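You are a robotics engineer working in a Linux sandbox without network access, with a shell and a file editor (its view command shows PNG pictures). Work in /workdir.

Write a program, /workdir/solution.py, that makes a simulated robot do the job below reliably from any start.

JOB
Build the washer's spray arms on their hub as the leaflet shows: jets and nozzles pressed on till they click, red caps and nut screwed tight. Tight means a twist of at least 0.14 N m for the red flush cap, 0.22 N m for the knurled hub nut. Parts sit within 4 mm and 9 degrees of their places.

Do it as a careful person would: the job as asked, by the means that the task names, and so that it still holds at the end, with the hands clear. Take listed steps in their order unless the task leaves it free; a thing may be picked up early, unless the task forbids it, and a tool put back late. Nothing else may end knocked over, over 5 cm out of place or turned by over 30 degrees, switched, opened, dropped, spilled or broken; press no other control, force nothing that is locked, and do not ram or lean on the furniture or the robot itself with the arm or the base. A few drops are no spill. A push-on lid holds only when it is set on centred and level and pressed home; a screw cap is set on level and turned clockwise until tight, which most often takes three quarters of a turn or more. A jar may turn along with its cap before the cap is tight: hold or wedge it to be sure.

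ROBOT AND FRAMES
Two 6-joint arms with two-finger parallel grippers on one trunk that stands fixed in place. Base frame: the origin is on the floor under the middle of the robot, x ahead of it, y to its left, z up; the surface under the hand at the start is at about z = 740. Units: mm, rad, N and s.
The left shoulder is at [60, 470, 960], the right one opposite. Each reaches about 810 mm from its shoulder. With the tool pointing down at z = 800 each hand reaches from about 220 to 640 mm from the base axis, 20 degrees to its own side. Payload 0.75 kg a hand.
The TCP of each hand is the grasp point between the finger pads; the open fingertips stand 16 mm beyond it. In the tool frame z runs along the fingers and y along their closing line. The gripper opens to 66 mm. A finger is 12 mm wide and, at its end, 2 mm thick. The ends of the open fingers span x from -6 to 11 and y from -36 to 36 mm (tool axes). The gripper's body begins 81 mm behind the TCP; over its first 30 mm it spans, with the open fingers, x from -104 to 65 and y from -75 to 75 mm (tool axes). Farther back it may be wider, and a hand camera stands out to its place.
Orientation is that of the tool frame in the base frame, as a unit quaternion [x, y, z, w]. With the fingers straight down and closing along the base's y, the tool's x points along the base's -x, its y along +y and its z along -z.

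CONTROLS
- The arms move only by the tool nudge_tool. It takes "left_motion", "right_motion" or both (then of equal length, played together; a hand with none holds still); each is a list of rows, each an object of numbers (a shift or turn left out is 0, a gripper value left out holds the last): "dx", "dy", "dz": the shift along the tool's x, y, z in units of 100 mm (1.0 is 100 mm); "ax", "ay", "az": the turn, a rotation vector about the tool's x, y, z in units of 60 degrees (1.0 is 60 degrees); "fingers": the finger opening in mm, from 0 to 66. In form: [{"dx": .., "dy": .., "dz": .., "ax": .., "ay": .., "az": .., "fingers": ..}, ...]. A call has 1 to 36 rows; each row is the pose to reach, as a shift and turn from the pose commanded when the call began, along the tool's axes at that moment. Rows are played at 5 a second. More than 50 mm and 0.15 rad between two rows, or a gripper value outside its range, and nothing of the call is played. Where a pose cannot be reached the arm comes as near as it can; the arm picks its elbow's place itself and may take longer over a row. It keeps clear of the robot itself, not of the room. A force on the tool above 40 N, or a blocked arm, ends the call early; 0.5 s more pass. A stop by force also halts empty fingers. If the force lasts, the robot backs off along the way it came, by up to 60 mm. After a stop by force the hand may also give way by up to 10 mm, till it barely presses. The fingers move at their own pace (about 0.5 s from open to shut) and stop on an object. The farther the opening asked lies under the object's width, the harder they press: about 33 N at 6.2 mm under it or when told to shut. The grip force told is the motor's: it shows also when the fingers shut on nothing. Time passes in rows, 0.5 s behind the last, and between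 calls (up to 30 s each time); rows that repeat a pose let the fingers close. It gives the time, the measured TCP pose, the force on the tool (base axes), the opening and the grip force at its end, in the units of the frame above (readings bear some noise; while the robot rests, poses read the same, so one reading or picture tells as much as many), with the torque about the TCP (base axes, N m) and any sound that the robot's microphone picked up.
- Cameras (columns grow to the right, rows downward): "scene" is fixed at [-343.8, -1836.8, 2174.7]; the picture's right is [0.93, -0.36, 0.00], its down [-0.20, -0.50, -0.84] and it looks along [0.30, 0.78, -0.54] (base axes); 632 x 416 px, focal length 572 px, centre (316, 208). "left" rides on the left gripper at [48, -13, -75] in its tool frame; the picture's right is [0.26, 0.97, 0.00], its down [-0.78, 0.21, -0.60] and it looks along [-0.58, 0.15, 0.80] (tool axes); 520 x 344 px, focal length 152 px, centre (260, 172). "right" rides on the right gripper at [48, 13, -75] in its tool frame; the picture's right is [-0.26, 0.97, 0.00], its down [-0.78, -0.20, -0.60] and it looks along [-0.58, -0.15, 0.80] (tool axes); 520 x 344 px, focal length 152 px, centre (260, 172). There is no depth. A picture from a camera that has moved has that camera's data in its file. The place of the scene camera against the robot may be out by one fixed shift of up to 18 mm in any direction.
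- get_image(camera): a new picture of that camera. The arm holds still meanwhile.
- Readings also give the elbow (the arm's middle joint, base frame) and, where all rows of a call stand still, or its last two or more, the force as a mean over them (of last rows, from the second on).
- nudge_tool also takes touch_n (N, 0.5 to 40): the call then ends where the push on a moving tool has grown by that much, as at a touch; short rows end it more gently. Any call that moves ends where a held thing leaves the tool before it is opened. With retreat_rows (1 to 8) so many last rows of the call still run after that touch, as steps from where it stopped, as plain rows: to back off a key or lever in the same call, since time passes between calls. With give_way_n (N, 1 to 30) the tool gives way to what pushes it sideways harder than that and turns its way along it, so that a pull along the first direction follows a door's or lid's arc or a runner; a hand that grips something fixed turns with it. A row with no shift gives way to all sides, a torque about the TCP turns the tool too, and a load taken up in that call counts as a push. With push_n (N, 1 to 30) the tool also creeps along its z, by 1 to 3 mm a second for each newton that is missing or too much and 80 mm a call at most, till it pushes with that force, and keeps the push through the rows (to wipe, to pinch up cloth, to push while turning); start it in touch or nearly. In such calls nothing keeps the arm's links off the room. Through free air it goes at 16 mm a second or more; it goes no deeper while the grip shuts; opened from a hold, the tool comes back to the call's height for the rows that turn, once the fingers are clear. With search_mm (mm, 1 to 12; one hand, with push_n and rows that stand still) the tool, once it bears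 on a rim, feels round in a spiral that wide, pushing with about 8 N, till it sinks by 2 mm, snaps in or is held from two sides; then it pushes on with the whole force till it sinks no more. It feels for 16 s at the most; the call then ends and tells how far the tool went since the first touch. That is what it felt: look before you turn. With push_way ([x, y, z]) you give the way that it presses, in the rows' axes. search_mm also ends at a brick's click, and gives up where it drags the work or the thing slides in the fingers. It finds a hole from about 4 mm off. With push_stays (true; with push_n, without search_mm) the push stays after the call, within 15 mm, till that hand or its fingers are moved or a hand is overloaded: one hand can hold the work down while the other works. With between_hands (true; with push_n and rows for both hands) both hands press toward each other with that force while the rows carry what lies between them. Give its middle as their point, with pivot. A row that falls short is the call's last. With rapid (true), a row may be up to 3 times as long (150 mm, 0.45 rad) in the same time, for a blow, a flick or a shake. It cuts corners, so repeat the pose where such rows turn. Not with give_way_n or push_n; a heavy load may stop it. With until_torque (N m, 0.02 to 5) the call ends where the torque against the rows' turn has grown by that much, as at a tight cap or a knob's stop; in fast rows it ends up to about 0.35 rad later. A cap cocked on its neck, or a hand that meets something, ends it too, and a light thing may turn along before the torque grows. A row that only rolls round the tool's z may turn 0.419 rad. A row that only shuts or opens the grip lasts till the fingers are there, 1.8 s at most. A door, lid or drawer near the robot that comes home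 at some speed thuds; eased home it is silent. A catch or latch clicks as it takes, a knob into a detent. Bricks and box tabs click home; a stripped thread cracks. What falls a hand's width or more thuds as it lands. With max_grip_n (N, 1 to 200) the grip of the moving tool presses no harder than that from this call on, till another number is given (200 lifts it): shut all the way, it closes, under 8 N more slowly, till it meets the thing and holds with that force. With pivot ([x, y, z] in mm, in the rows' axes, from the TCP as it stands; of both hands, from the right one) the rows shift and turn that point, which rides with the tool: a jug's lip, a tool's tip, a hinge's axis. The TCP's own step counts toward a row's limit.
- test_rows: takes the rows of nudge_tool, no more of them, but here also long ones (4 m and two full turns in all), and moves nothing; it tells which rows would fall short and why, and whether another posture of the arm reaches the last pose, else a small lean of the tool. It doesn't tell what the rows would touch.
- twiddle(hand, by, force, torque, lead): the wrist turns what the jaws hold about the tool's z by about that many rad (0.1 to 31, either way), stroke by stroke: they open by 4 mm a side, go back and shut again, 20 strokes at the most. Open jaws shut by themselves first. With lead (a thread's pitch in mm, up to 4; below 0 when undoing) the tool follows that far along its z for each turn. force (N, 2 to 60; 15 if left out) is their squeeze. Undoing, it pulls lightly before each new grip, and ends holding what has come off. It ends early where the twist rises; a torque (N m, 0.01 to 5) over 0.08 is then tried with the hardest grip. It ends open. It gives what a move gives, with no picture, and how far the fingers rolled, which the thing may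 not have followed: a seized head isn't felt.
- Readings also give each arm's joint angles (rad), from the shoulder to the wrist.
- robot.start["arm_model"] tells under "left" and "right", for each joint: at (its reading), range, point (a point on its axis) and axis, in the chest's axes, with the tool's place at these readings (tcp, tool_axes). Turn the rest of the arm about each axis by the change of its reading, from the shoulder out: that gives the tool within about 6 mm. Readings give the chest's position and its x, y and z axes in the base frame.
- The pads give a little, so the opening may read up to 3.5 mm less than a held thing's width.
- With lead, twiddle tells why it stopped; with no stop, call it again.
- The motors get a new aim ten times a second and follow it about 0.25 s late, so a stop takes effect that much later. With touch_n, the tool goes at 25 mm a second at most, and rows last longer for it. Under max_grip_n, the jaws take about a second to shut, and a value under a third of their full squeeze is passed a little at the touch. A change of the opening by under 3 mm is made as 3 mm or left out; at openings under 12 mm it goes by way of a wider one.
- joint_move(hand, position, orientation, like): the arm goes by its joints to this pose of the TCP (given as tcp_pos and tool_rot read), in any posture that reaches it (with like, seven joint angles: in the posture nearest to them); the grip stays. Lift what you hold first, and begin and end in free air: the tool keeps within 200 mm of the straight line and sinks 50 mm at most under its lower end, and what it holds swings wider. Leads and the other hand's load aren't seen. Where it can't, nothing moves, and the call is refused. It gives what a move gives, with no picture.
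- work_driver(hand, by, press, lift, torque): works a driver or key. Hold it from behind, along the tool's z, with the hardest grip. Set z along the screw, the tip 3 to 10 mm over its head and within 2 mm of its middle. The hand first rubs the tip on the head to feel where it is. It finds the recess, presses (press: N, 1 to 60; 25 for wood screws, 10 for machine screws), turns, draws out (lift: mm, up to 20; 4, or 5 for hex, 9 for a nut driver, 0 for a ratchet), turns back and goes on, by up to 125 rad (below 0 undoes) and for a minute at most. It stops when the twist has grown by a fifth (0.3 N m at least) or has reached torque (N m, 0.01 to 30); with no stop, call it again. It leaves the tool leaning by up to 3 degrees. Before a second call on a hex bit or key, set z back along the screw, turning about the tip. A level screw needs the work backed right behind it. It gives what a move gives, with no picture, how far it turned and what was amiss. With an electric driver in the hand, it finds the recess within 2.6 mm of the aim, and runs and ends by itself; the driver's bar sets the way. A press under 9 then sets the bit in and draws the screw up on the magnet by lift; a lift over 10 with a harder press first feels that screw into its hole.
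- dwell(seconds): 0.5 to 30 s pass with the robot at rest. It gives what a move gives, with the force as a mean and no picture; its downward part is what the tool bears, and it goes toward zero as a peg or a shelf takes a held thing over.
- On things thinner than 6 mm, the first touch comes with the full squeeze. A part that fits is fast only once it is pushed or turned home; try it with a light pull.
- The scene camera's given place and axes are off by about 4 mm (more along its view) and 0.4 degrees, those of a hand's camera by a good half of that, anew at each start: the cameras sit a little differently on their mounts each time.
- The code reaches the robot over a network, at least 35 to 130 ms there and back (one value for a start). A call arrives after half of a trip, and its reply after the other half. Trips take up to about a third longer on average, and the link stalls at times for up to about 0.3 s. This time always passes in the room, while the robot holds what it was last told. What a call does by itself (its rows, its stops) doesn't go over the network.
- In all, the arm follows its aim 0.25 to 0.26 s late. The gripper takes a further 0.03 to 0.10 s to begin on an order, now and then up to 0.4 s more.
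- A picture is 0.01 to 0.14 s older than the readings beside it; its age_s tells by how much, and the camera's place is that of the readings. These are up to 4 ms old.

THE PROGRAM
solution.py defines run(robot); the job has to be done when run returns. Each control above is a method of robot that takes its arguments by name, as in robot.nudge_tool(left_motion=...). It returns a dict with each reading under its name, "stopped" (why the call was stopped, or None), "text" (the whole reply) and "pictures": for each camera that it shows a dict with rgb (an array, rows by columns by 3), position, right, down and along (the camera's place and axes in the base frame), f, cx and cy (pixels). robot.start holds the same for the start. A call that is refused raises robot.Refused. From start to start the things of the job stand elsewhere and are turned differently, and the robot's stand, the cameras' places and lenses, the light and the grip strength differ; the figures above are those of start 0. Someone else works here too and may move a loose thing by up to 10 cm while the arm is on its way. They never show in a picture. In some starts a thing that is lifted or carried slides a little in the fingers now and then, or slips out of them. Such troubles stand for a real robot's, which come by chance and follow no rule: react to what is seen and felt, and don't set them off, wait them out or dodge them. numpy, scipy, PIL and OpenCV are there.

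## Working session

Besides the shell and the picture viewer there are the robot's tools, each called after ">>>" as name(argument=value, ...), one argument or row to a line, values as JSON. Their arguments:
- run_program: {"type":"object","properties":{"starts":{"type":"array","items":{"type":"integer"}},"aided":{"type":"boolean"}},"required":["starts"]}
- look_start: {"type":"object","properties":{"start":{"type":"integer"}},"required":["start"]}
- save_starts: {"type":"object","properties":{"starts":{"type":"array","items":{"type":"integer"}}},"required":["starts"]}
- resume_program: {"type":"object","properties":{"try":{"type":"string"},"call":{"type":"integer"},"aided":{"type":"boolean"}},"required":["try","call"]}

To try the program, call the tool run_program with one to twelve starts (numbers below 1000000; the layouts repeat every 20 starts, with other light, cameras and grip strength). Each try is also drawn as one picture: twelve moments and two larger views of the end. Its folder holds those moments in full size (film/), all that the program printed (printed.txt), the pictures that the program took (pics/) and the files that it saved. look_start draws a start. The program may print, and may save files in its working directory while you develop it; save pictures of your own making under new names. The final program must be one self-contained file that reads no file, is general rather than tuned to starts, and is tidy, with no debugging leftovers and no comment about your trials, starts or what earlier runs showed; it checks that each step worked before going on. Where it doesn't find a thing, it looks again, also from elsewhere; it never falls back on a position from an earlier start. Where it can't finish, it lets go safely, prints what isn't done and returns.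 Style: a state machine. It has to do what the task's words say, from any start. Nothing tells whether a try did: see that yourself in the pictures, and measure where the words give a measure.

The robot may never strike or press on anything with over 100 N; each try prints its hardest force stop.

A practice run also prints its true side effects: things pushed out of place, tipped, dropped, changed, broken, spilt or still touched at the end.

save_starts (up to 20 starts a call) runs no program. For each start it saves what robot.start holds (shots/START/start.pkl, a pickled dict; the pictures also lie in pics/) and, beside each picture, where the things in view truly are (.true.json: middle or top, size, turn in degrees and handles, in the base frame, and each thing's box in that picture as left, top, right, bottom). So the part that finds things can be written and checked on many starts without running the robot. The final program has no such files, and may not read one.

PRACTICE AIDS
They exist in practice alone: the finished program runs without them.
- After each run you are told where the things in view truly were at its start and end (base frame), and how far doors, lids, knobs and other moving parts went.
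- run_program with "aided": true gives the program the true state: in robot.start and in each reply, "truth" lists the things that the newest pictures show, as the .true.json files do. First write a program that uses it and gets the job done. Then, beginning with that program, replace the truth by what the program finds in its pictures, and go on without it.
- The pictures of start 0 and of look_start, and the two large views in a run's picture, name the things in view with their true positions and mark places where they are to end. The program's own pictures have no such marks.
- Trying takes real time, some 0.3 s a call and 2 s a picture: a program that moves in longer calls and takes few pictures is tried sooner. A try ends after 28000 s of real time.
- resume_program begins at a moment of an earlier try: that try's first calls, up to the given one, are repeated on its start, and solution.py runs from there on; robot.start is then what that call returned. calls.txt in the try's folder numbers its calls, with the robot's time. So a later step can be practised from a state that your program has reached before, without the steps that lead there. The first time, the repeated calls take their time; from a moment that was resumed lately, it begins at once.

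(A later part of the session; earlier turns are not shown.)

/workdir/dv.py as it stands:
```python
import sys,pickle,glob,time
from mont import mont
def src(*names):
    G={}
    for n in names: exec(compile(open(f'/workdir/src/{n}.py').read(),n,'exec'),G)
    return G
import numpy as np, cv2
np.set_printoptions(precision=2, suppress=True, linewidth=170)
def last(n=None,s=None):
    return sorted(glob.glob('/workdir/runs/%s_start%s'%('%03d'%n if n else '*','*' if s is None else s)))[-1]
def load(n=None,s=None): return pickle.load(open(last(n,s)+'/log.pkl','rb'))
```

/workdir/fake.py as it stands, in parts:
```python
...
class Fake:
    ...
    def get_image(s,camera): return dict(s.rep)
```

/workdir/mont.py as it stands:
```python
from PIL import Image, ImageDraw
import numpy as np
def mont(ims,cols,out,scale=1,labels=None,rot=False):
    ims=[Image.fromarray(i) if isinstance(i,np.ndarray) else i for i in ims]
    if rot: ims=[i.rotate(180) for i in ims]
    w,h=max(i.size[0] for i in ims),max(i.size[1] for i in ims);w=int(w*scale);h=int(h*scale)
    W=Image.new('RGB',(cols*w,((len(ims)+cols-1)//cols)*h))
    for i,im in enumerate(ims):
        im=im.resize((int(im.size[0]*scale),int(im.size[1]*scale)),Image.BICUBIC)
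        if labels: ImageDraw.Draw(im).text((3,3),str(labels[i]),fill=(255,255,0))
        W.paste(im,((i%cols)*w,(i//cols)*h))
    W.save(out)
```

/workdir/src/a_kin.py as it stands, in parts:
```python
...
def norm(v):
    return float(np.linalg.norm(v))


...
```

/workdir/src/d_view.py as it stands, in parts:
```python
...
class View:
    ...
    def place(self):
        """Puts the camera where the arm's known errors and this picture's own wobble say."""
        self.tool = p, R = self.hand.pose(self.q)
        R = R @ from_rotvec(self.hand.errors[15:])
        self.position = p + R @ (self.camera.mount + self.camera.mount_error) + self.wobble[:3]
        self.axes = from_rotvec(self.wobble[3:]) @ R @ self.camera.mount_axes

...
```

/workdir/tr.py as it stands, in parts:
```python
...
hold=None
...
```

```bash
cd /workdir && cp solution.py old/sol_029.py && cat > solution.py <<'E'
def run(robot):
    for cam in ("right","left","scene"):
        r = robot.get_image(camera=cam)
        if cam=="scene":
            for t in r["truth"]:
                if t["centre"][2] > 770: print(t["name"], t["centre"], t["yaw"], t["tilt"], t["foot_top_z"])
E
python3 tr.py 29 0 415 470 -d | cut -c1-170 | head -40
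```

```text
   415 drive l at [331.9 468.8 754.0] miss [-0.1 -1.0 -0.2] [-0.0 -0.2 -0.5] F [3 0 -6] T [-0.03 -0.09 0.07] op 26.7  
415 673s >line_up  l seat 7
   416 drive l at [463.7 -52.4 854.6] miss [-2.4 -1.5 0.6] [-0.0 0.1 -0.0] F [-7 9 0] T [-0.11 0.01 0.00] op 26.7  
   418 drive l at [466.6 -51.9 827.8] miss [0.7 -1.2 2.3] [0.1 -0.3 -0.1] F [1 -2 2] T [0.10 0.08 -0.02] op 26.7  
   420 drive l at [465.9 -51.3 817.1] miss [0.0 -0.3 1.6] [0.0 -0.4 -0.2] F [2 -2 2] T [0.07 0.08 -0.02] op 26.7  
420 684s >set_on  l seat 7
   421 drive l at [469.9 -51.8 803.1] miss [3.9 0.0 6.3] [-0.8 -0.7 0.5] F [-4 8 4] T [-0.03 0.13 0.03] op 26.7  
   422 drive l at [468.9 -51.6 803.0] miss [2.9 0.4 0.4] [-0.5 -0.7 0.2] F [-0 0 4] T [-0.16 -0.09 0.02] op 26.7 push 4 
   423 drive l at [468.8 -51.6 802.8] miss [2.9 0.4 0.4] [-0.4 -0.7 0.2] F [1 -2 5] T [-0.17 -0.10 0.01] op 26.7 push 4 
423 689s !set_on Setback('it stands on the rim')
423 689s >recover  l seat 7
   424 drive l at [469.8 -51.7 803.3] miss [0.9 -0.0 0.4] [-0.2 -0.1 0.1] F [-1 1 1] T [-0.11 -0.08 0.03] op 26.7  
   425 drive l at [463.5 -49.0 815.9] miss [-4.9 1.9 -25.5] [1.5 1.1 0.0] F [5 -10 -14] T [-0.23 -0.01 0.03] op 26.7  
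425 691s >line_up  l seat 7
   426 drive l at [462.9 -48.9 815.8] miss [0.0 0.0 0.0] [0.0 0.0 0.0] F [20 -28 -15] T [-0.02 -0.04 0.10] op 26.5  
426 692s !line_up Setback('the left hand was stopped: stopped in row 3 (left hand): the force on the tool passed its limit at 40 N (the readings')
426 692s >recover  l seat 7
   427 drive l at [463.5 -49.0 815.3] miss [0.5 -0.1 -0.5] [-0.1 -0.1 0.1] F [0 -0 -3] T [0.05 -0.05 0.08] op 26.5  
   428 drive l at [460.1 -46.6 818.0] miss [-2.4 1.8 -24.5] [1.4 1.1 -0.0] F [8 -10 -16] T [-0.27 -0.10 0.04] op 26.0  
429 696s >line_up  l seat 7
   430 drive l at [462.7 -47.1 817.9] miss [-3.3 3.0 -35.7] [2.2 1.5 -0.3] F [18 -24 -13] T [0.10 -0.11 0.01] op 26.0  
   432 drive l at [467.0 -48.0 818.3] miss [-0.8 3.5 -8.9] [0.7 0.4 0.0] F [-5 7 -4] T [0.10 -0.01 0.04] op 26.0  
433 698s !line_up Setback('the wash arm is not seen on the hub')
433 698s >recover  l seat 7
   434 drive l at [468.1 -48.8 818.0] miss [0.7 -0.1 0.1] [-0.2 -0.1 -0.0] F [1 -1 -4] T [0.13 -0.01 0.07] op 26.0  
   435 drive l at [464.0 -47.8 819.8] miss [-2.9 0.4 -23.3] [0.9 1.0 -0.2] F [8 -13 -19] T [-0.17 -0.17 0.01] op 26.0  
435 701s >set_aside  l seat 7
435 701s >put_down  l seat 7
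   436 drive l at [465.5 -43.0 822.0] miss [0.0 0.0 0.0] [0.0 0.0 0.0] F [-8 9 1] T [-0.02 -0.11 0.03] op 0.0  
436 702s !put_down Setback('the left hand was stopped: stopped in row 3 (left hand): the force on the tool passed its limit at 40 N (the readings')
436 702s >recover  l seat 7
   437 drive l at [462.6 -47.3 824.4] miss [-2.8 -4.3 2.4] [-0.0 0.1 -0.4] F [-7 10 -0] T [-0.04 -0.06 0.03] op 0.0  
   439 drive l at [460.8 -43.9 856.2] miss [-2.4 -4.3 -5.5] [0.3 0.3 -0.3] F [-1 1 -3] T [-0.10 -0.03 -0.04] op 43.2  
440 706s >search  l seat 7
   441 drive l at [459.1 -22.5 917.1] miss [-0.2 -0.2 3.1] [-0.2 -0.2 0.0] F [-6 7 -1] T [-0.07 -0.08 0.05] op 66.0  
   443 drive l at [452.6 -14.5 915.4] miss [1.0 -0.1 1.4] [-0.1 -0.0 -0.1] F [-4 6 -0] T [0.07 -0.03 -0.04] op 66.0  
444 712s >take_up [8.2] l seat 7
444 712s >fetch  l seat 7 red cap [476.7 -51.1 810.9] cost 3.2 right tilt 12 pick 30 place [466.6 -50.9 802.7] 1
   445 drive l at [299.9 520.6 1002.4] miss [-0.1 0.6 2.4] [0.1 -0.5 0.2] F [6 -1 2] T [0.03 0.09 0.04] op 66.0  
   446 drive r at [475.9 -48.3 906.0] miss [-1.8 2.2 1.7] [0.3 -0.2 -0.0] F [-7 -8 -1] T [0.08 0.01 0.06] op 43.0  
```

>>> resume_program(
  try="029_start6",
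  call=541,
  aided=true,
)

```text
start 6: the program ran to its end; ended at 944 s after 3 calls; force stops 0; side effects: flush cap is still touched; picture: runs/030_start6/film.png
truly, at the start (base frame, mm): grey wash arm middle [520.0, 195.0, 756.0], turned 0.0 degrees; black rinse arm middle [454.0, -433.0, 752.0], turned 74.0 degrees; green spacer middle [540.0, 95.0, 753.0], turned -23.0 degrees; white thrust ring middle [634.0, -93.0, 744.0], turned -130.0 degrees; white thrust ring middle [376.0, 58.0, 744.0], turned 114.0 degrees; blue jet middle [425.0, 348.0, 749.0], turned -169.0 degrees; blue jet middle [550.0, 257.0, 749.0], turned 124.0 degrees; blue jet middle [435.0, 105.0, 749.0], turned -48.0 degrees; blue jet middle [482.0, 299.0, 749.0], turned -157.0 degrees; red flush cap middle [418.0, 272.0, 748.0], turned 114.0 degrees; red flush cap middle [587.0, 341.0, 748.0], turned -102.0 degrees; yellow nozzle middle [428.0, -94.0, 748.0], turned 102.0 degrees; yellow nozzle middle [408.0, -171.0, 748.0], turned -52.0 degrees; yellow nozzle middle [497.0, -242.0, 748.0], turned -113.0 degrees; yellow nozzle middle [561.0, -209.0, 748.0], turned -5.0 degrees; knurled hub nut middle [485.0, -185.0, 748.0], turned -47.0 degrees
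truly, at the end (base frame, mm): grey wash arm middle [520.0, -50.0, 796.0], turned -90.0 degrees; black rinse arm middle [454.0, -433.0, 752.0], turned 74.0 degrees; green spacer middle [371.0, 31.0, 753.0], turned -40.0 degrees; white thrust ring middle [634.0, -93.0, 744.0], turned -130.0 degrees; blue jet middle [520.0, -1.0, 815.0], turned 86.0 degrees; blue jet middle [520.0, 44.0, 817.0], turned -178.0 degrees; red flush cap middle [512.0, -200.0, 813.0], turned 22.0 degrees; red flush cap middle [521.0, 102.0, 819.0], turned -127.0 degrees; yellow nozzle middle [428.0, -94.0, 748.0], turned 102.0 degrees; yellow nozzle middle [641.0, -194.0, 748.0], turned -153.0 degrees; yellow nozzle middle [497.0, -242.0, 748.0], turned -113.0 degrees; knurled hub nut middle [333.0, -249.0, 748.0], turned -42.0 degrees; leaflet middle [876.0, -88.0, 873.0], turned -90.0 degrees; blue tray middle [510.0, 720.0, 755.0], turned -90.0 degrees
grey wash arm [520.0, -50.0, 796.0] -90.0 3 [771.0, 821.0]
blue jet [520.0, -1.0, 815.0] 86.0 3 [806.0, 825.0]
blue jet [521.0, 44.0, 817.0] -178.0 3 [808.0, 827.0]
red flush cap [512.0, -200.0, 813.0] 22.0 2 [805.0, 822.0]
red flush cap [521.0, 102.0, 819.0] -127.0 3 [810.0, 828.0]
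leaflet [876.0, -88.0, 873.0] -90.0 0 [740.0, 1005.0]
```

```bash
cd /workdir && python3 tr.py 29 0 444 480 -d | cut -c1-150 | head -32; cat > ld.py <<'E'
# landings with truth: ld.py run start...
from dv import *
for s in sys.argv[2:]:
    L,N=load(int(sys.argv[1]),int(s))
    for n,(i,tag,k) in enumerate(N):
        if tag=='>set_on':
            j=i
            while L[j][0]!='get_image': j-=1
            T=L[j][2].get('truth',[]); nm='wash' if k['seat']<9 else 'rinse'
            arm=[t for t in T if nm in t['name']]; 
            held=[t for t in T if k['part'][0].split()[-1] in t['name'] and t['centre'][2]>825+40*(nm=='rinse')]
            ok=next(t for _,t,_ in N[n+1:] if t in('!set_on','!press','>level_arm'))
            hub=k['hub'][1]; pl=k['place'][1]; a=np.degrees(np.arctan2(*(pl-hub)[1::-1]))
            print(s,i,k['part'][0],'r%.0f'%np.linalg.norm((pl-hub)[:2]),'est yaw %.1f'%((a+45)%90-45),'true',[((t['yaw']+45)%90-45,t['tilt']) for t in arm],'held tilt',[t['tilt'] for t in held],ok)
E
python3 ld.py 29 0 1 6 2 | grep -v "jet.*level_arm"
```

```text
444 712s >take_up [8.2] l seat 7
444 712s >fetch  l seat 7 red cap [476.7 -51.1 810.9] cost 3.2 right tilt 12 pick 30 place [466.6 -50.9 802.7] 1
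   445 drive l at [299.9 520.6 1002.4] miss [-0.1 0.6 2.4] [0.1 -0.5 0.2] F [6 -1 2] T [0.03 0.09 0.04] op 66.0  
   446 drive r at [475.9 -48.3 906.0] miss [-1.8 2.2 1.7] [0.3 -0.2 -0.0] F [-7 -8 -1] T [0.08 0.01 0.06] op 43.0  
   448 drive r at [476.9 -53.8 861.1] miss [-1.3 -1.5 -2.1] [-0.3 0.2 -0.1] F [0 1 2] T [-0.09 -0.01 0.00] op 43.0  
   450 drive r at [477.7 -53.7 836.6] miss [-0.3 -1.1 -0.9] [-0.2 0.1 -0.1] F [-0 0 2] T [-0.04 0.10 0.06] op 43.0  
   451 drive r at [478.0 -53.4 832.1] miss [0.0 -0.7 -0.5] [-0.2 0.1 -0.2] F [1 1 2] T [-0.08 0.13 0.06] op 43.0  
   453 drive r at [478.6 -53.2 832.7] miss [-0.1 0.1 1.1] [-0.0 0.2 -0.1] F [-2 -2 0] T [-0.15 0.06 -0.04] op 26.5  
   454 drive r at [474.2 -52.6 817.7] miss [-3.1 1.6 -7.5] [-0.4 0.4 0.5] F [-1 3 -7] T [-0.17 -0.11 -0.09] op 26.6  
454 736s >line_up  r seat 7
   455 drive r at [465.3 -54.1 837.3] miss [0.0 0.0 0.0] [0.0 0.0 0.0] F [-1 -1 -1] T [0.00 -0.11 -0.01] op 0.0  
455 738s !line_up Setback('the right hand was stopped: stopped in row 8 (right hand): the held thing left the tool; the commanded pose is now the')
455 738s >recover  r seat 7
   456 drive r at [466.1 -53.3 840.3] miss [0.8 0.7 3.0] [0.1 -0.0 -0.1] F [-7 -8 -0] T [0.05 -0.11 -0.03] op 0.0  
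   458 drive r at [467.9 -53.0 872.6] miss [0.9 0.6 -1.1] [0.0 -0.2 0.1] F [0 1 -3] T [0.15 -0.03 -0.07] op 43.0  
459 743s >search  r seat 7
   460 drive r at [477.2 -55.9 915.4] miss [0.6 1.0 1.4] [0.2 -0.3 -0.1] F [9 9 -0] T [-0.11 0.08 -0.05] op 66.0  
   462 drive r at [477.9 -48.5 913.3] miss [-0.2 0.7 -0.7] [-0.1 0.1 0.1] F [-10 -8 -1] T [0.01 -0.09 -0.11] op 66.0  
463 749s >take_up [2.5] r seat 7
463 749s >tighten  r seat 7
   464 drive r at [475.0 -52.8 857.0] miss [1.0 -1.4 -0.7] [-0.4 -0.1 -0.1] F [-1 -1 2] T [-0.01 0.08 -0.04] op 43.0  
   466 drive r at [474.2 -51.2 828.8] miss [0.4 0.7 0.7] [0.2 -0.1 -0.1] F [0 1 3] T [-0.13 0.02 -0.08] op 43.0  
   469 drive r at [473.9 -51.2 826.9] miss [-0.0 0.2 0.6] [0.0 -0.0 0.0] F [4 3 -0] T [-0.11 0.09 0.01] op 26.5  
   470 drive r at [473.8 -51.9 805.3] miss [-0.2 -0.1 -0.8] [0.0 0.3 0.2] F [9 8 -2] T [-0.06 0.08 0.09] op 26.5  
   471 drive r at [474.2 -52.2 805.5] miss [0.1 -0.4 -0.6] [0.1 0.2 0.4] F [9 8 -2] T [-0.06 0.13 0.11] op 26.5  
   472 drive r at [474.9 -52.3 806.0] miss [0.8 -0.5 -0.1] [-0.0 -0.1 -0.0] F [8 8 -2] T [-0.02 0.11 0.10] op 26.5  
   473 drive r at [474.1 -52.5 805.5] miss [0.1 -0.7 -0.5] [0.1 0.1 -0.0] F [4 4 -1] T [0.16 -0.04 0.03] op 26.5  
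   474 drive r at [476.2 -52.5 807.0] miss [2.1 -0.8 1.0] [0.1 0.0 0.1] F [-5 -6 1] T [0.02 0.02 0.11] op 26.4  
   475 drive r at [476.5 -52.6 807.0] miss [2.3 -0.9 1.0] [0.1 -0.2 -0.2] F [-7 -8 1] T [0.15 0.05 0.11] op 26.4  
   476 drive r at [476.5 -52.7 806.9] miss [2.3 -0.8 0.8] [-0.1 -0.1 -0.0] F [-7 -8 1] T [0.06 0.03 0.14] op 26.4  
   477 drive r at [476.1 -52.7 806.7] miss [1.9 -0.8 0.6] [-0.1 -0.2 0.2] F [-7 -10 1] T [0.12 0.05 0.14] op 26.4  
   478 drive r at [476.3 -52.7 807.2] miss [0.2 -0.0 0.5] [-0.1 -0.0 -0.1] F [5 6 0] T [0.10 0.13 -0.01] op 26.4  
0 249 red cap r151 est yaw 0.7 true [(1.0, 0)] held tilt [0] >level_arm
0 420 red cap r152 est yaw -3.0 true [(-3.0, 0)] held tilt [1] !set_on
0 688 yellow nozzle r129 est yaw 0.0 true [(-1.0, 0)] held tilt [1] >level_arm
0 713 yellow nozzle r88 est yaw 1.1 true [(0.0, 0)] held tilt [0] >level_arm
0 739 yellow nozzle r50 est yaw -0.5 true [(-1.0, 0)] held tilt [1] !set_on
0 749 yellow nozzle r50 est yaw 0.1 true [(0.0, 0)] held tilt [1] !set_on
0 759 yellow nozzle r50 est yaw 1.2 true [(1.0, 0)] held tilt [3] !set_on
0 786 yellow nozzle r50 est yaw 0.9 true [(1.0, 0)] held tilt [0] !set_on
0 796 yellow nozzle r50 est yaw 0.6 true [(0.0, 0)] held tilt [4] !set_on
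0 807 yellow nozzle r50 est yaw -0.1 true [(0.0, 0)] held tilt [6] !set_on
1 278 red cap r153 est yaw 1.2 true [(1.0, 0)] held tilt [0] >level_arm
1 442 red cap r151 est yaw -3.1 true [(-3.0, 0)] held tilt [1] !set_on
1 452 red cap r153 est yaw -1.6 true [(-1.0, 0)] held tilt [3] !set_on
1 484 red cap r152 est yaw 0.5 true [(1.0, 0)] held tilt [1] !set_on
1 494 red cap r152 est yaw -1.8 true [(-2.0, 0)] held tilt [2] !set_on
6 332 red cap r152 est yaw 0.6 true [(0.0, 0)] held tilt [2] >level_arm
6 525 red cap r153 est yaw -2.8 true [(-3.0, 0)] held tilt [0] !set_on
6 538 red cap r153 est yaw -2.4 true [(-3.0, 0)] held tilt [4] !set_on
6 548 red cap r152 est yaw -0.1 true [(0.0, 0)] held tilt [4] !set_on
6 575 red cap r152 est yaw -0.1 true [(0.0, 0)] held tilt [1] !set_on
6 585 red cap r152 est yaw -0.4 true [(0.0, 0)] held tilt [1] !set_on
6 596 red cap r152 est yaw -0.4 true [(0.0, 0)] held tilt [1] !set_on
2 235 blue jet r52 est yaw -3.1 true [(-3.0, 0)] held tilt [0] !set_on
2 277 blue jet r95 est yaw -1.4 true [(-2.0, 0)] held tilt [1] !set_on
2 362 red cap r153 est yaw 0.5 true [(0.0, 0)] held tilt [0] !set_on
2 374 red cap r152 est yaw 0.5 true [(0.0, 0)] held tilt [0] >level_arm
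2 549 red cap r153 est yaw -3.0 true [(-3.0, 0)] held tilt [0] >level_arm
```

```bash
cd /workdir && grep -n "def enter" -A48 old/g_job_028.py
```

```text
303:    def enter(self, depth):
304-        """Lowers the part over the top of its seat by depth, feeling round if it lands on the rim."""
305-        seat, heading = self.seat, self.move.place_heading
306-        mouth = self.place.p + UP * (seat.entry - seat.height)
307-        self.carry(mouth + UP * 4, heading, step=6)
308-        self.hand.settle(1.3)
309-        for step in SEARCH_STEPS:
310-            p, R = self.hold.tool_pose(mouth + [*step, -depth], heading)
311-            if any(step):
312-                self.hand.come_down(p, R, depth + 6, rest=2, free=False)
313-            else:
314-                self.hand.line(p, R, step=3, rest=2, free=False)
315-            if self.held_at()[2] < mouth[2] - 0.55 * depth:
316-                self.place.p[:2] = self.held_at()[:2]
317-                return
318-        raise Setback("it does not go on")
319-
320-    def slide_on(self):
321-        """Leads a ring, an arm or the spacer down the shaft."""
322-        heading, bottom = self.move.place_heading, self.place.p
323-        self.enter(12)
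324-        for _ in range(12):
325-            z = self.held_at()[2]
326-            if z < bottom[2] + 2:
327-                break
328-            self.carry(np.r_[bottom[:2], max(z - 14, bottom[2] - 1.5)], heading, step=3.5, free=False)
329-            if self.held_at()[2] > z - 1.5:
330-                break
331-        self.let_go()
332-        self.install()
333-        return self.check
334-
335-    def install(self):
336-        place = self.seat.on(self.carrier(self.seat))
337-        self.part.p, self.part.R, self.seat.part = place.p, place.R, self.part
338-        self.loose.remove(self.part)
339-
340-    def bear_down(self, newtons, heading, lead=0.5, turn=0.0):
341-        """Pushes the held part onto its seat, following the arm as it tips, and turns it clockwise by turn."""
342-        place, seat = self.place, self.seat
343-        lever = np.r_[(place.p - self.hub.p)[:2], 0]
344-        z = max(self.held_at()[2] - lead, place.p[2] - 4 - 0.13 * abs(seat.offset))
345-        tip = np.clip((place.p[2] + 1 - z) / (abs(seat.offset) - 10), 0, 0.11) if seat.host else 0.0
346-        tipped = from_rotvec(np.cross(UP, lever) / (norm(lever) + 1e-9) * tip)
347-        pivot = np.r_[self.hub.p[:2], place.p[2] - 8]
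348-        p = np.r_[(pivot + tipped @ (place.p - pivot))[:2], z]
349-        turns = np.linspace(0, turn, math.ceil(turn / 0.1) + 1)[turn > 0:]
350-        for lean in (tipped, np.eye(3)):
351-            poses = [(p - R @ self.hold.p, R) for turned in turns for R in [lean @ self.hold.tool_pose(p, heading - turned)[1]]]
```

```bash
cd /workdir && cat > pr28.py <<'E'
from dv import *
for s in sys.argv[2:]:
    L,N=load(int(sys.argv[1]),int(s)); cur=None
    for i,tag,k in N:
        if tag=='>press' and k['seat']>9:
            cur=[]; hold=k['hold']; place=k['place'][1]; hub=k['hub'][1]; h=k['hand']; u=(place-hub)*[1,1,0]; r=np.linalg.norm(u); u/=r; v=np.cross([0,0,1],u)
            head='%s:%d %s r%.0f t%.0f pz%.1f|'%(s,i,h[0],r,np.degrees(hold[2]),place[2])
        elif tag=='drive' and cur is not None:
            p,R=k['pose']; d=p+R@hold[0]-place; heard=L[i][2].get('heard','') if isinstance(L[i][2],dict) else ''
            if k['push'] is not None:
                cur.append('%.0fN%.1f%s'%(np.linalg.norm(k['push']),d[2],'*' if heard else '')); last_d=d
        elif cur is not None and tag in('<press','!press'): print(head,' '.join(cur),'end(%.1f,%.1f)'%(last_d@u,last_d@v),'FAIL'*(tag[0]=='!')); cur=None
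E
python3 pr28.py 28 0 1 3 5 | cut -c1-200; python3 tr.py 29 0 728 745 -d -a | cut -c1-160
```

```text
3:711 r r130 t44 pz846.1| 3N-2.4 3N-3.4 3N-6.9 7N-10.8 11N-16.0* end(-0.2,-1.9) 
3:739 r r89 t35 pz846.3| 3N1.2 3N-0.8 3N-1.1 7N-5.5 11N-10.2* end(1.1,-2.8) 
3:765 r r49 t24 pz844.5| 3N3.7 3N3.6 3N3.5 7N2.8 11N1.2 15N-2.9* end(1.4,-1.5) 
3:795 r r50 t12 pz845.2| 3N3.7 3N3.2 3N2.9 7N1.2 11N-0.1 15N-4.1* end(0.4,0.5) 
3:822 r r90 t12 pz845.4| 3N-1.3 3N-4.1 3N-6.2 7N-6.3 11N-7.5 15N-8.6 19N-9.7 23N-12.0 27N-15.3 end(-4.1,-1.8) FAIL
   728 adj yellow nozzle [325.9 143.8 740.2] moved [-0.1 0.1 0.1] [0.0 0.0 0.0] m 1.00
   729 drive l at [325.4 142.7 767.9] miss [-0.9 -0.1 0.3] [-0.1 -0.1 -0.3] F [0 -2 3] T [0.07 0.07 -0.01] op 31.5  
   730 drive l at [325.6 143.3 762.0] miss [-0.7 0.5 -0.6] [0.2 0.1 0.3] F [-4 4 2] T [0.06 0.06 -0.02] op 31.5  
   732 drive l at [325.0 142.8 761.9] miss [-0.5 0.4 -0.3] [0.1 0.2 0.2] F [-0 0 -1] T [-0.06 -0.01 0.01] op 14.4  
   733 drive l at [324.5 143.8 756.3] miss [-0.3 0.4 1.1] [0.1 0.1 -0.0] F [1 -1 -3] T [-0.09 -0.05 -0.04] op 14.4  
733 1164s >line_up  l seat 12
   734 drive l at [524.1 101.5 895.1] miss [0.4 0.1 0.1] [0.2 -0.1 0.4] F [-10 8 -2] T [-0.04 -0.04 -0.01] op 14.4  
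   735 adj yellow nozzle [524.2 100.8 895.6] moved [0.1 -0.3 0.2] [0.0 0.1 0.0] m 0.93
   735 hold [5.4 -0.1 21.3] [-0.0 -167.9 -0.0]
   735 adj rinse arm [474.5 100.2 828.4] moved [-0.2 0.3 -0.6] [0.0 -0.1 -1.0] m 0.85
   736 drive l at [525.2 100.4 866.3] miss [0.7 0.2 -0.2] [0.1 -0.1 0.4] F [1 -2 3] T [0.09 0.05 0.02] op 14.4  
   737 adj yellow nozzle [525.0 99.9 866.1] moved [0.1 -0.2 -0.1] [-0.2 -0.1 -0.0] m 1.00
   737 hold [5.2 -0.2 21.4] [-0.0 -168.1 -0.1]
   737 adj rinse arm [473.8 100.4 827.7] moved [-0.9 0.4 -1.3] [-0.0 -0.1 -0.7] m 0.83
   738 drive l at [522.9 101.5 853.9] miss [-0.8 0.9 -1.8] [0.2 0.3 -0.1] F [-4 3 1] T [-0.08 -0.02 0.02] op 14.5  
   739 drive l at [524.0 100.0 856.6] miss [0.1 -0.6 0.9] [0.1 -0.2 -0.1] F [-2 0 1] T [0.01 -0.04 0.03] op 14.4  
739 1174s >set_on  l seat 12
   740 drive l at [524.6 101.1 848.8] miss [-0.3 0.6 5.5] [-0.1 -0.2 -0.1] F [-11 8 6] T [0.05 0.01 -0.05] op 14.4  
   741 drive l at [524.6 101.2 848.7] miss [-0.7 0.6 0.4] [0.2 0.3 -0.2] F [-10 8 5] T [-0.09 0.03 -0.07] op 14.4 push 4 
   742 drive l at [524.6 101.2 848.7] miss [-0.7 0.5 0.6] [0.2 0.3 -0.2] F [-10 8 5] T [-0.08 0.03 -0.06] op 14.4 push 4 
742 1179s !set_on Setback('it stands on the rim')
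742 1179s >recover  l seat 12
   743 drive l at [524.5 101.1 848.8] miss [-0.1 -0.1 0.1] [0.0 -0.0 -0.0] F [-0 1 2] T [-0.05 -0.01 0.01] op 14.4  
   744 drive l at [522.6 102.7 876.0] miss [-1.7 1.3 -9.0] [0.6 0.7 0.1] F [-5 4 -3] T [-0.06 -0.05 -0.06] op 14.4  
744 1182s >line_up  l seat 12
   745 drive l at [523.8 101.5 893.3] miss [0.1 0.4 -1.8] [-0.1 0.0 0.2] F [12 -9 1] T [0.02 0.11 -0.06] op 14.4  
```

```bash
cd /workdir && for s in 2 5 9 10; do echo "== $s"; python3 tr.py 29 $s | cut -c1-170 | awk '/!/{f=1} {a[NR]=$0} END{for(i=1;i<=NR;i++) if (a[i]~/!/ || a[i+1]~/!/ || a[i]~/fetch/) print a[i]}' | grep -v "blue jet\|rim\|set_on" | head -16; done
```

```text
== 2
74 162s >fetch  r seat 0 white ring [614.6 137.2 740.0] cost 5.6 left tilt 35 pick -16 place [469.8 -48.8 770.0] -52
121 256s >fetch  r seat 1 yellow nozzle [566.6 -19.9 740.0] cost 7.5 left tilt 44 pick -59 place [284.6 70.9 740.0] -91
139 292s >fetch  l seat 1 red cap [527.0 79.3 740.0] cost 4.8 left tilt 24 pick -40 place [285.0 -129.1 740.0] -84
155 318s >fetch  l seat 1 wash arm [460.9 222.9 740.0] cost 3.3 left tilt 35 pick 5 place [469.8 -48.8 779.0] 270
344 623s >fetch  r seat 6 red cap [545.7 347.3 740.0] cost 0.0 left tilt 0 pick -14 place [472.7 103.2 803.0] -42
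534 911s >fetch  l seat 7 red cap [286.4 -128.7 740.0] cost 0.0 right tilt 0 pick 56 place [462.8 -200.6 803.0] 34
557 952s >tighten  r seat 7
714 1187s !tighten Setback('it is not seen between the fingers')
776 1262s >fetch  r seat 8 green spacer [384.0 143.7 740.0] cost 1.9 right tilt 35 pick 62 place [469.8 -48.8 803.0] 61
802 1301s >fetch  r seat 9 yellow nozzle [360.2 -35.5 740.0] cost 4.0 right tilt 0 pick 55 place [284.7 -9.1 740.0] 64
811 1314s >put_down  r seat 9
818 1323s !choose Setback('no hand can bring it to its place')
821 1328s >search  r seat 9
827 1342s !choose Setback('no hand can bring it to its place')
830 1347s >search  r seat 9
836 1359s !choose Setback('no hand can bring it to its place')
== 5
74 160s >fetch  r seat 0 white ring [359.5 -35.1 740.0] cost 4.9 right tilt 24 pick 40 place [467.8 -48.7 770.0] 46
98 202s >fetch  r seat 1 wash arm [487.4 197.5 740.0] cost 3.2 left tilt 35 pick 0 place [467.8 -48.7 779.0] 270
119 249s >fetch  l seat 1 wash arm [324.8 223.7 740.0] cost 2.6 left tilt 35 pick -45 place [467.8 -48.7 779.0] 270
121 253s !fetch Setback('the left hand cannot reach [322. 226. 811.]')
130 269s >fetch  l seat 1 wash arm [324.4 223.5 740.0] cost 2.6 left tilt 35 pick 314 place [467.8 -48.7 779.0] 270
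134 277s !fetch Setback('the left hand cannot reach [322. 226. 806.]')
134 277s >recover  l seat 1
136 279s !back_off Setback('the left hand cannot reach [323. 228. 810.]')
136 279s !recover Setback('the left hand cannot reach [323. 228. 810.]')
136 279s >recover  l seat 1
138 281s !back_off Setback('the left hand cannot reach [322. 231. 809.]')
138 281s !recover Setback('the left hand cannot reach [322. 231. 809.]')
138 281s >recover  l seat 1
140 283s !back_off Setback('the left hand cannot reach [323. 232. 809.]')
140 283s !recover Setback('the left hand cannot reach [323. 232. 809.]')
140 283s >recover  l seat 1
== 9
74 162s >fetch  r seat 0 white ring [525.8 135.5 740.0] cost 4.7 left tilt 24 pick -36 place [465.2 0.4 770.0] -49
102 218s >fetch  l seat 1 yellow nozzle [448.4 -122.1 740.0] cost 4.0 right tilt 0 pick 42 place [280.9 -200.2 740.0] 51
119 254s >fetch  r seat 1 yellow nozzle [470.2 91.7 740.0] cost 4.0 left tilt 0 pick -43 place [280.1 39.8 740.0] -63
139 293s >fetch  l seat 1 wash arm [464.2 246.3 740.0] cost 1.9 left tilt 24 pick 0 place [465.2 0.4 779.0] 270
161 335s >fetch  l seat 1 wash arm [278.0 319.2 740.0] cost 2.6 left tilt 24 pick -90 place [465.2 0.4 779.0] 270
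176 360s >put_down  l seat 1
178 370s !put_down Setback('the left hand was stopped: stopped in row 5 (left hand): the force on the tool passed its limit at 49 N (the readings')
188 389s >fetch  l seat 1 wash arm [282.0 319.0 740.0] cost 2.6 left tilt 24 pick -90 place [465.2 0.4 779.0] 270
203 413s >put_down  l seat 1
207 425s !put_down Setback('the left hand was stopped: stopped in row 2 (left hand): the force on the tool passed its limit at 50 N (the readings')
217 444s >fetch  l seat 1 wash arm [279.2 320.0 740.0] cost 2.6 left tilt 24 pick -90 place [465.2 0.4 779.0] 270
== 10
0 0s >survey  l seat 0
53 109s !look_from Setback('the left hand cannot reach [ 469. -167.  929.]')
53 109s !survey Setback('the left hand cannot reach [ 469. -167.  929.]')
56 113s >survey  l seat 0
107 214s !look_from Setback('the left hand cannot reach [ 469. -168.  929.]')
107 214s !survey Setback('the left hand cannot reach [ 469. -168.  929.]')
110 218s >survey  l seat 0
161 320s !look_from Setback('the left hand cannot reach [ 469. -168.  929.]')
161 320s !survey Setback('the left hand cannot reach [ 469. -168.  929.]')
164 324s >survey  l seat 0
215 426s !look_from Setback('the left hand cannot reach [ 469. -170.  929.]')
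215 426s !survey Setback('the left hand cannot reach [ 469. -170.  929.]')
218 430s >survey  l seat 0
269 531s !look_from Setback('the left hand cannot reach [ 469. -168.  929.]')
269 531s !survey Setback('the left hand cannot reach [ 469. -168.  929.]')
272 534s >survey  l seat 0
```

```bash
cd /workdir && python3 tr.py 29 5 98 122 -d -a | cut -c1-170; echo; python3 tr.py 29 9 139 162 -d -a | cut -c1-170 | sed -n 8,30p
```

```text
   98 adj white ring [467.6 -48.4 769.5] moved [0.5 0.3 -0.5] [-0.0 0.0 0.0] m 0.66
98 202s >fetch  r seat 1 wash arm [487.4 197.5 740.0] cost 3.2 left tilt 35 pick 0 place [467.8 -48.7 779.0] 270
   99 drive r at [301.1 -520.2 1000.9] miss [1.1 -0.2 0.9] [0.2 -0.0 0.0] F [4 0 1] T [0.02 -0.10 -0.05] op 56.2  
   100 drive l at [482.9 197.0 849.9] miss [-1.1 -0.6 -2.1] [-0.3 0.1 -0.1] F [-4 3 1] T [0.10 0.03 -0.02] op 65.9  
   101 adj wash arm [485.9 197.0 739.8] moved [0.0 0.2 -0.2] [-0.0 -0.0 0.2] m 0.99
   102 drive l at [480.9 198.5 813.1] miss [-1.5 1.4 2.3] [-0.4 0.0 -0.0] F [1 -0 2] T [0.07 -0.03 0.11] op 65.9  
   103 adj wash arm [486.1 197.4 739.9] moved [0.2 0.4 0.1] [-0.0 -0.0 0.1] m 0.95
   104 drive l at [481.2 198.7 768.8] miss [-1.5 1.3 -0.1] [0.0 0.3 0.0] F [-4 4 4] T [0.02 0.03 -0.07] op 65.9  
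   105 drive l at [481.3 198.9 763.2] miss [-1.3 1.5 -0.7] [0.0 0.2 0.3] F [-3 3 3] T [0.11 0.02 -0.01] op 65.9  
   106 drive l at [483.0 196.5 762.9] miss [0.4 -1.0 -1.0] [0.1 -0.1 0.0] F [-2 2 3] T [0.08 -0.03 -0.01] op 65.9  
   108 drive l at [483.3 196.0 763.2] miss [0.1 -0.0 0.1] [0.0 -0.0 0.0] F [0 1 -0] T [-0.05 0.01 -0.06] op 51.4  
   109 drive l at [485.6 195.4 753.6] miss [-0.4 -0.5 -1.3] [-0.2 0.2 -0.2] F [3 -4 -5] T [-0.10 -0.04 -0.01] op 52.5  
109 225s >line_up  l seat 1
   110 drive l at [505.0 -31.7 896.4] miss [0.3 1.1 -0.6] [-0.0 -0.0 0.3] F [-11 9 -2] T [0.06 0.04 0.05] op 51.4  
   111 adj wash arm [505.5 -25.6 898.9] moved [-0.3 6.7 2.6] [1.1 0.7 -1.5] m 0.22
   111 hold [11.0 0.0 20.7] [-0.0 -145.0 -0.0]
111 231s >set_aside  l seat 1
111 231s >put_down  l seat 1
   113 drive l at [314.7 230.6 761.6] miss [-2.3 -0.6 -3.3] [0.5 0.7 -0.2] F [1 -0 1] T [0.08 0.12 0.02] op 51.4  
   114 adj wash arm [314.5 231.8 761.5] moved [-0.6 0.8 0.1] [-0.2 0.8 1.2] m 0.17
   114 hold [11.0 0.0 20.7] [-0.0 -145.0 -0.0]
   115 drive l at [323.2 224.7 753.0] miss [5.5 -5.7 7.9] [-1.4 -1.3 -0.1] F [-7 5 18] T [0.09 0.21 0.02] op 51.4  
   116 drive l at [324.8 223.7 751.8] miss [6.7 -6.5 13.2] [-1.7 -2.2 -0.4] F [-10 8 37] T [0.10 0.23 -0.05] op 51.4  
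   117 drive l at [325.1 223.3 752.1] miss [0.3 -0.4 0.3] [-0.0 -0.1 -0.2] F [-3 -1 2] T [0.00 0.15 0.01] op 51.4  
   119 drive l at [324.3 224.1 798.6] miss [-0.7 0.5 1.8] [-0.3 -0.4 -0.2] F [3 -4 -5] T [-0.07 -0.09 -0.05] op 65.9  
119 249s >fetch  l seat 1 wash arm [324.8 223.7 740.0] cost 2.6 left tilt 35 pick -45 place [467.8 -48.7 779.0] 270
   120 drive l at [324.5 227.6 852.3] miss [2.1 1.4 0.2] [0.6 0.3 0.6] F [-1 -1 -2] T [0.00 -0.09 0.05] op 65.9  
   121 adj wash arm [324.2 223.7 740.3] moved [0.1 0.0 0.3] [-0.0 -0.0 -0.2] m 1.00
121 253s !fetch Setback('the left hand cannot reach [322. 226. 811.]')
121 253s >recover  l seat 1
   122 drive l at [323.3 228.7 850.9] miss [-1.2 1.1 -1.4] [0.4 0.5 0.1] F [-4 2 0] T [0.01 -0.09 0.00] op 65.9  

   145 drive l at [460.6 245.7 764.4] miss [-1.6 -0.7 -0.3] [-0.0 0.2 -0.5] F [-0 -0 2] T [0.07 0.02 0.03] op 66.1  
   146 drive l at [461.9 244.5 764.8] miss [-0.3 -1.9 0.1] [-0.2 -0.2 -0.1] F [0 -2 3] T [0.05 0.04 0.02] op 66.1  
   147 drive l at [462.5 246.2 765.0] miss [0.3 -0.2 0.3] [0.2 0.1 -0.1] F [2 -0 2] T [0.08 0.00 0.02] op 66.1  
   149 drive l at [462.4 246.6 765.0] miss [-0.1 0.0 0.2] [0.1 0.0 0.1] F [-0 0 0] T [-0.11 0.17 -0.07] op 51.6  
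   150 drive l at [461.5 248.0 753.5] miss [-1.7 1.1 -2.1] [0.4 0.5 0.3] F [0 0 -6] T [-0.05 -0.05 -0.05] op 51.6  
150 310s >line_up  l seat 1
   151 drive l at [508.2 10.2 897.0] miss [-0.6 -0.2 -0.0] [0.2 -0.1 0.0] F [-10 9 -2] T [0.01 -0.05 0.10] op 51.6  
   152 adj wash arm [507.1 8.1 896.3] moved [-0.3 -1.1 -0.9] [-1.2 0.3 0.0] m 0.59
   152 hold [8.2 -0.3 23.8] [-0.1 -157.2 -0.5]
   152 adj hub [465.7 -1.2 740.2] moved [0.4 -1.6 0.2] [-0.0 0.0 -0.0] m 0.97
   153 drive l at [464.5 -0.4 878.9] miss [-1.0 0.7 -4.3] [0.2 0.3 0.1] F [11 -10 -2] T [-0.02 0.05 -0.11] op 51.6  
   154 adj wash arm [463.8 -1.2 878.9] moved [-0.1 0.0 -0.0] [0.0 0.3 -0.1] m 0.53
   154 hold [8.2 -0.3 23.8] [-0.1 -157.2 -0.5]
154 318s >set_aside  l seat 1
154 318s >put_down  l seat 1
   155 drive l at [278.5 319.0 764.5] miss [-0.4 -0.9 -0.5] [0.3 0.3 -0.2] F [0 -1 1] T [0.01 0.07 -0.04] op 51.6  
   156 adj wash arm [277.2 319.8 765.5] moved [-0.9 1.8 1.1] [0.9 1.1 0.4] m 0.53
   156 hold [8.2 -0.3 23.8] [-0.1 -157.2 -0.5]
   157 drive l at [279.4 320.3 744.7] miss [0.5 0.5 -0.3] [-0.0 0.2 0.4] F [0 -1 1] T [-0.02 0.02 -0.03] op 51.6  
   158 drive l at [278.0 319.2 740.3] miss [-1.0 -0.4 1.8] [-0.4 0.1 -0.0] F [-4 6 17] T [0.17 0.38 -0.08] op 51.6  
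   159 drive l at [278.0 319.3 740.7] miss [0.1 0.1 0.4] [0.0 0.2 -0.0] F [-2 -1 -2] T [-0.04 -0.07 0.01] op 51.6  
   161 drive l at [281.7 318.9 789.2] miss [3.3 -0.2 4.0] [-0.2 -0.8 0.1] F [1 -1 -3] T [0.07 -0.07 0.03] op 66.1  
161 335s >fetch  l seat 1 wash arm [278.0 319.2 740.0] cost 2.6 left tilt 24 pick -90 place [465.2 0.4 779.0] 270
```

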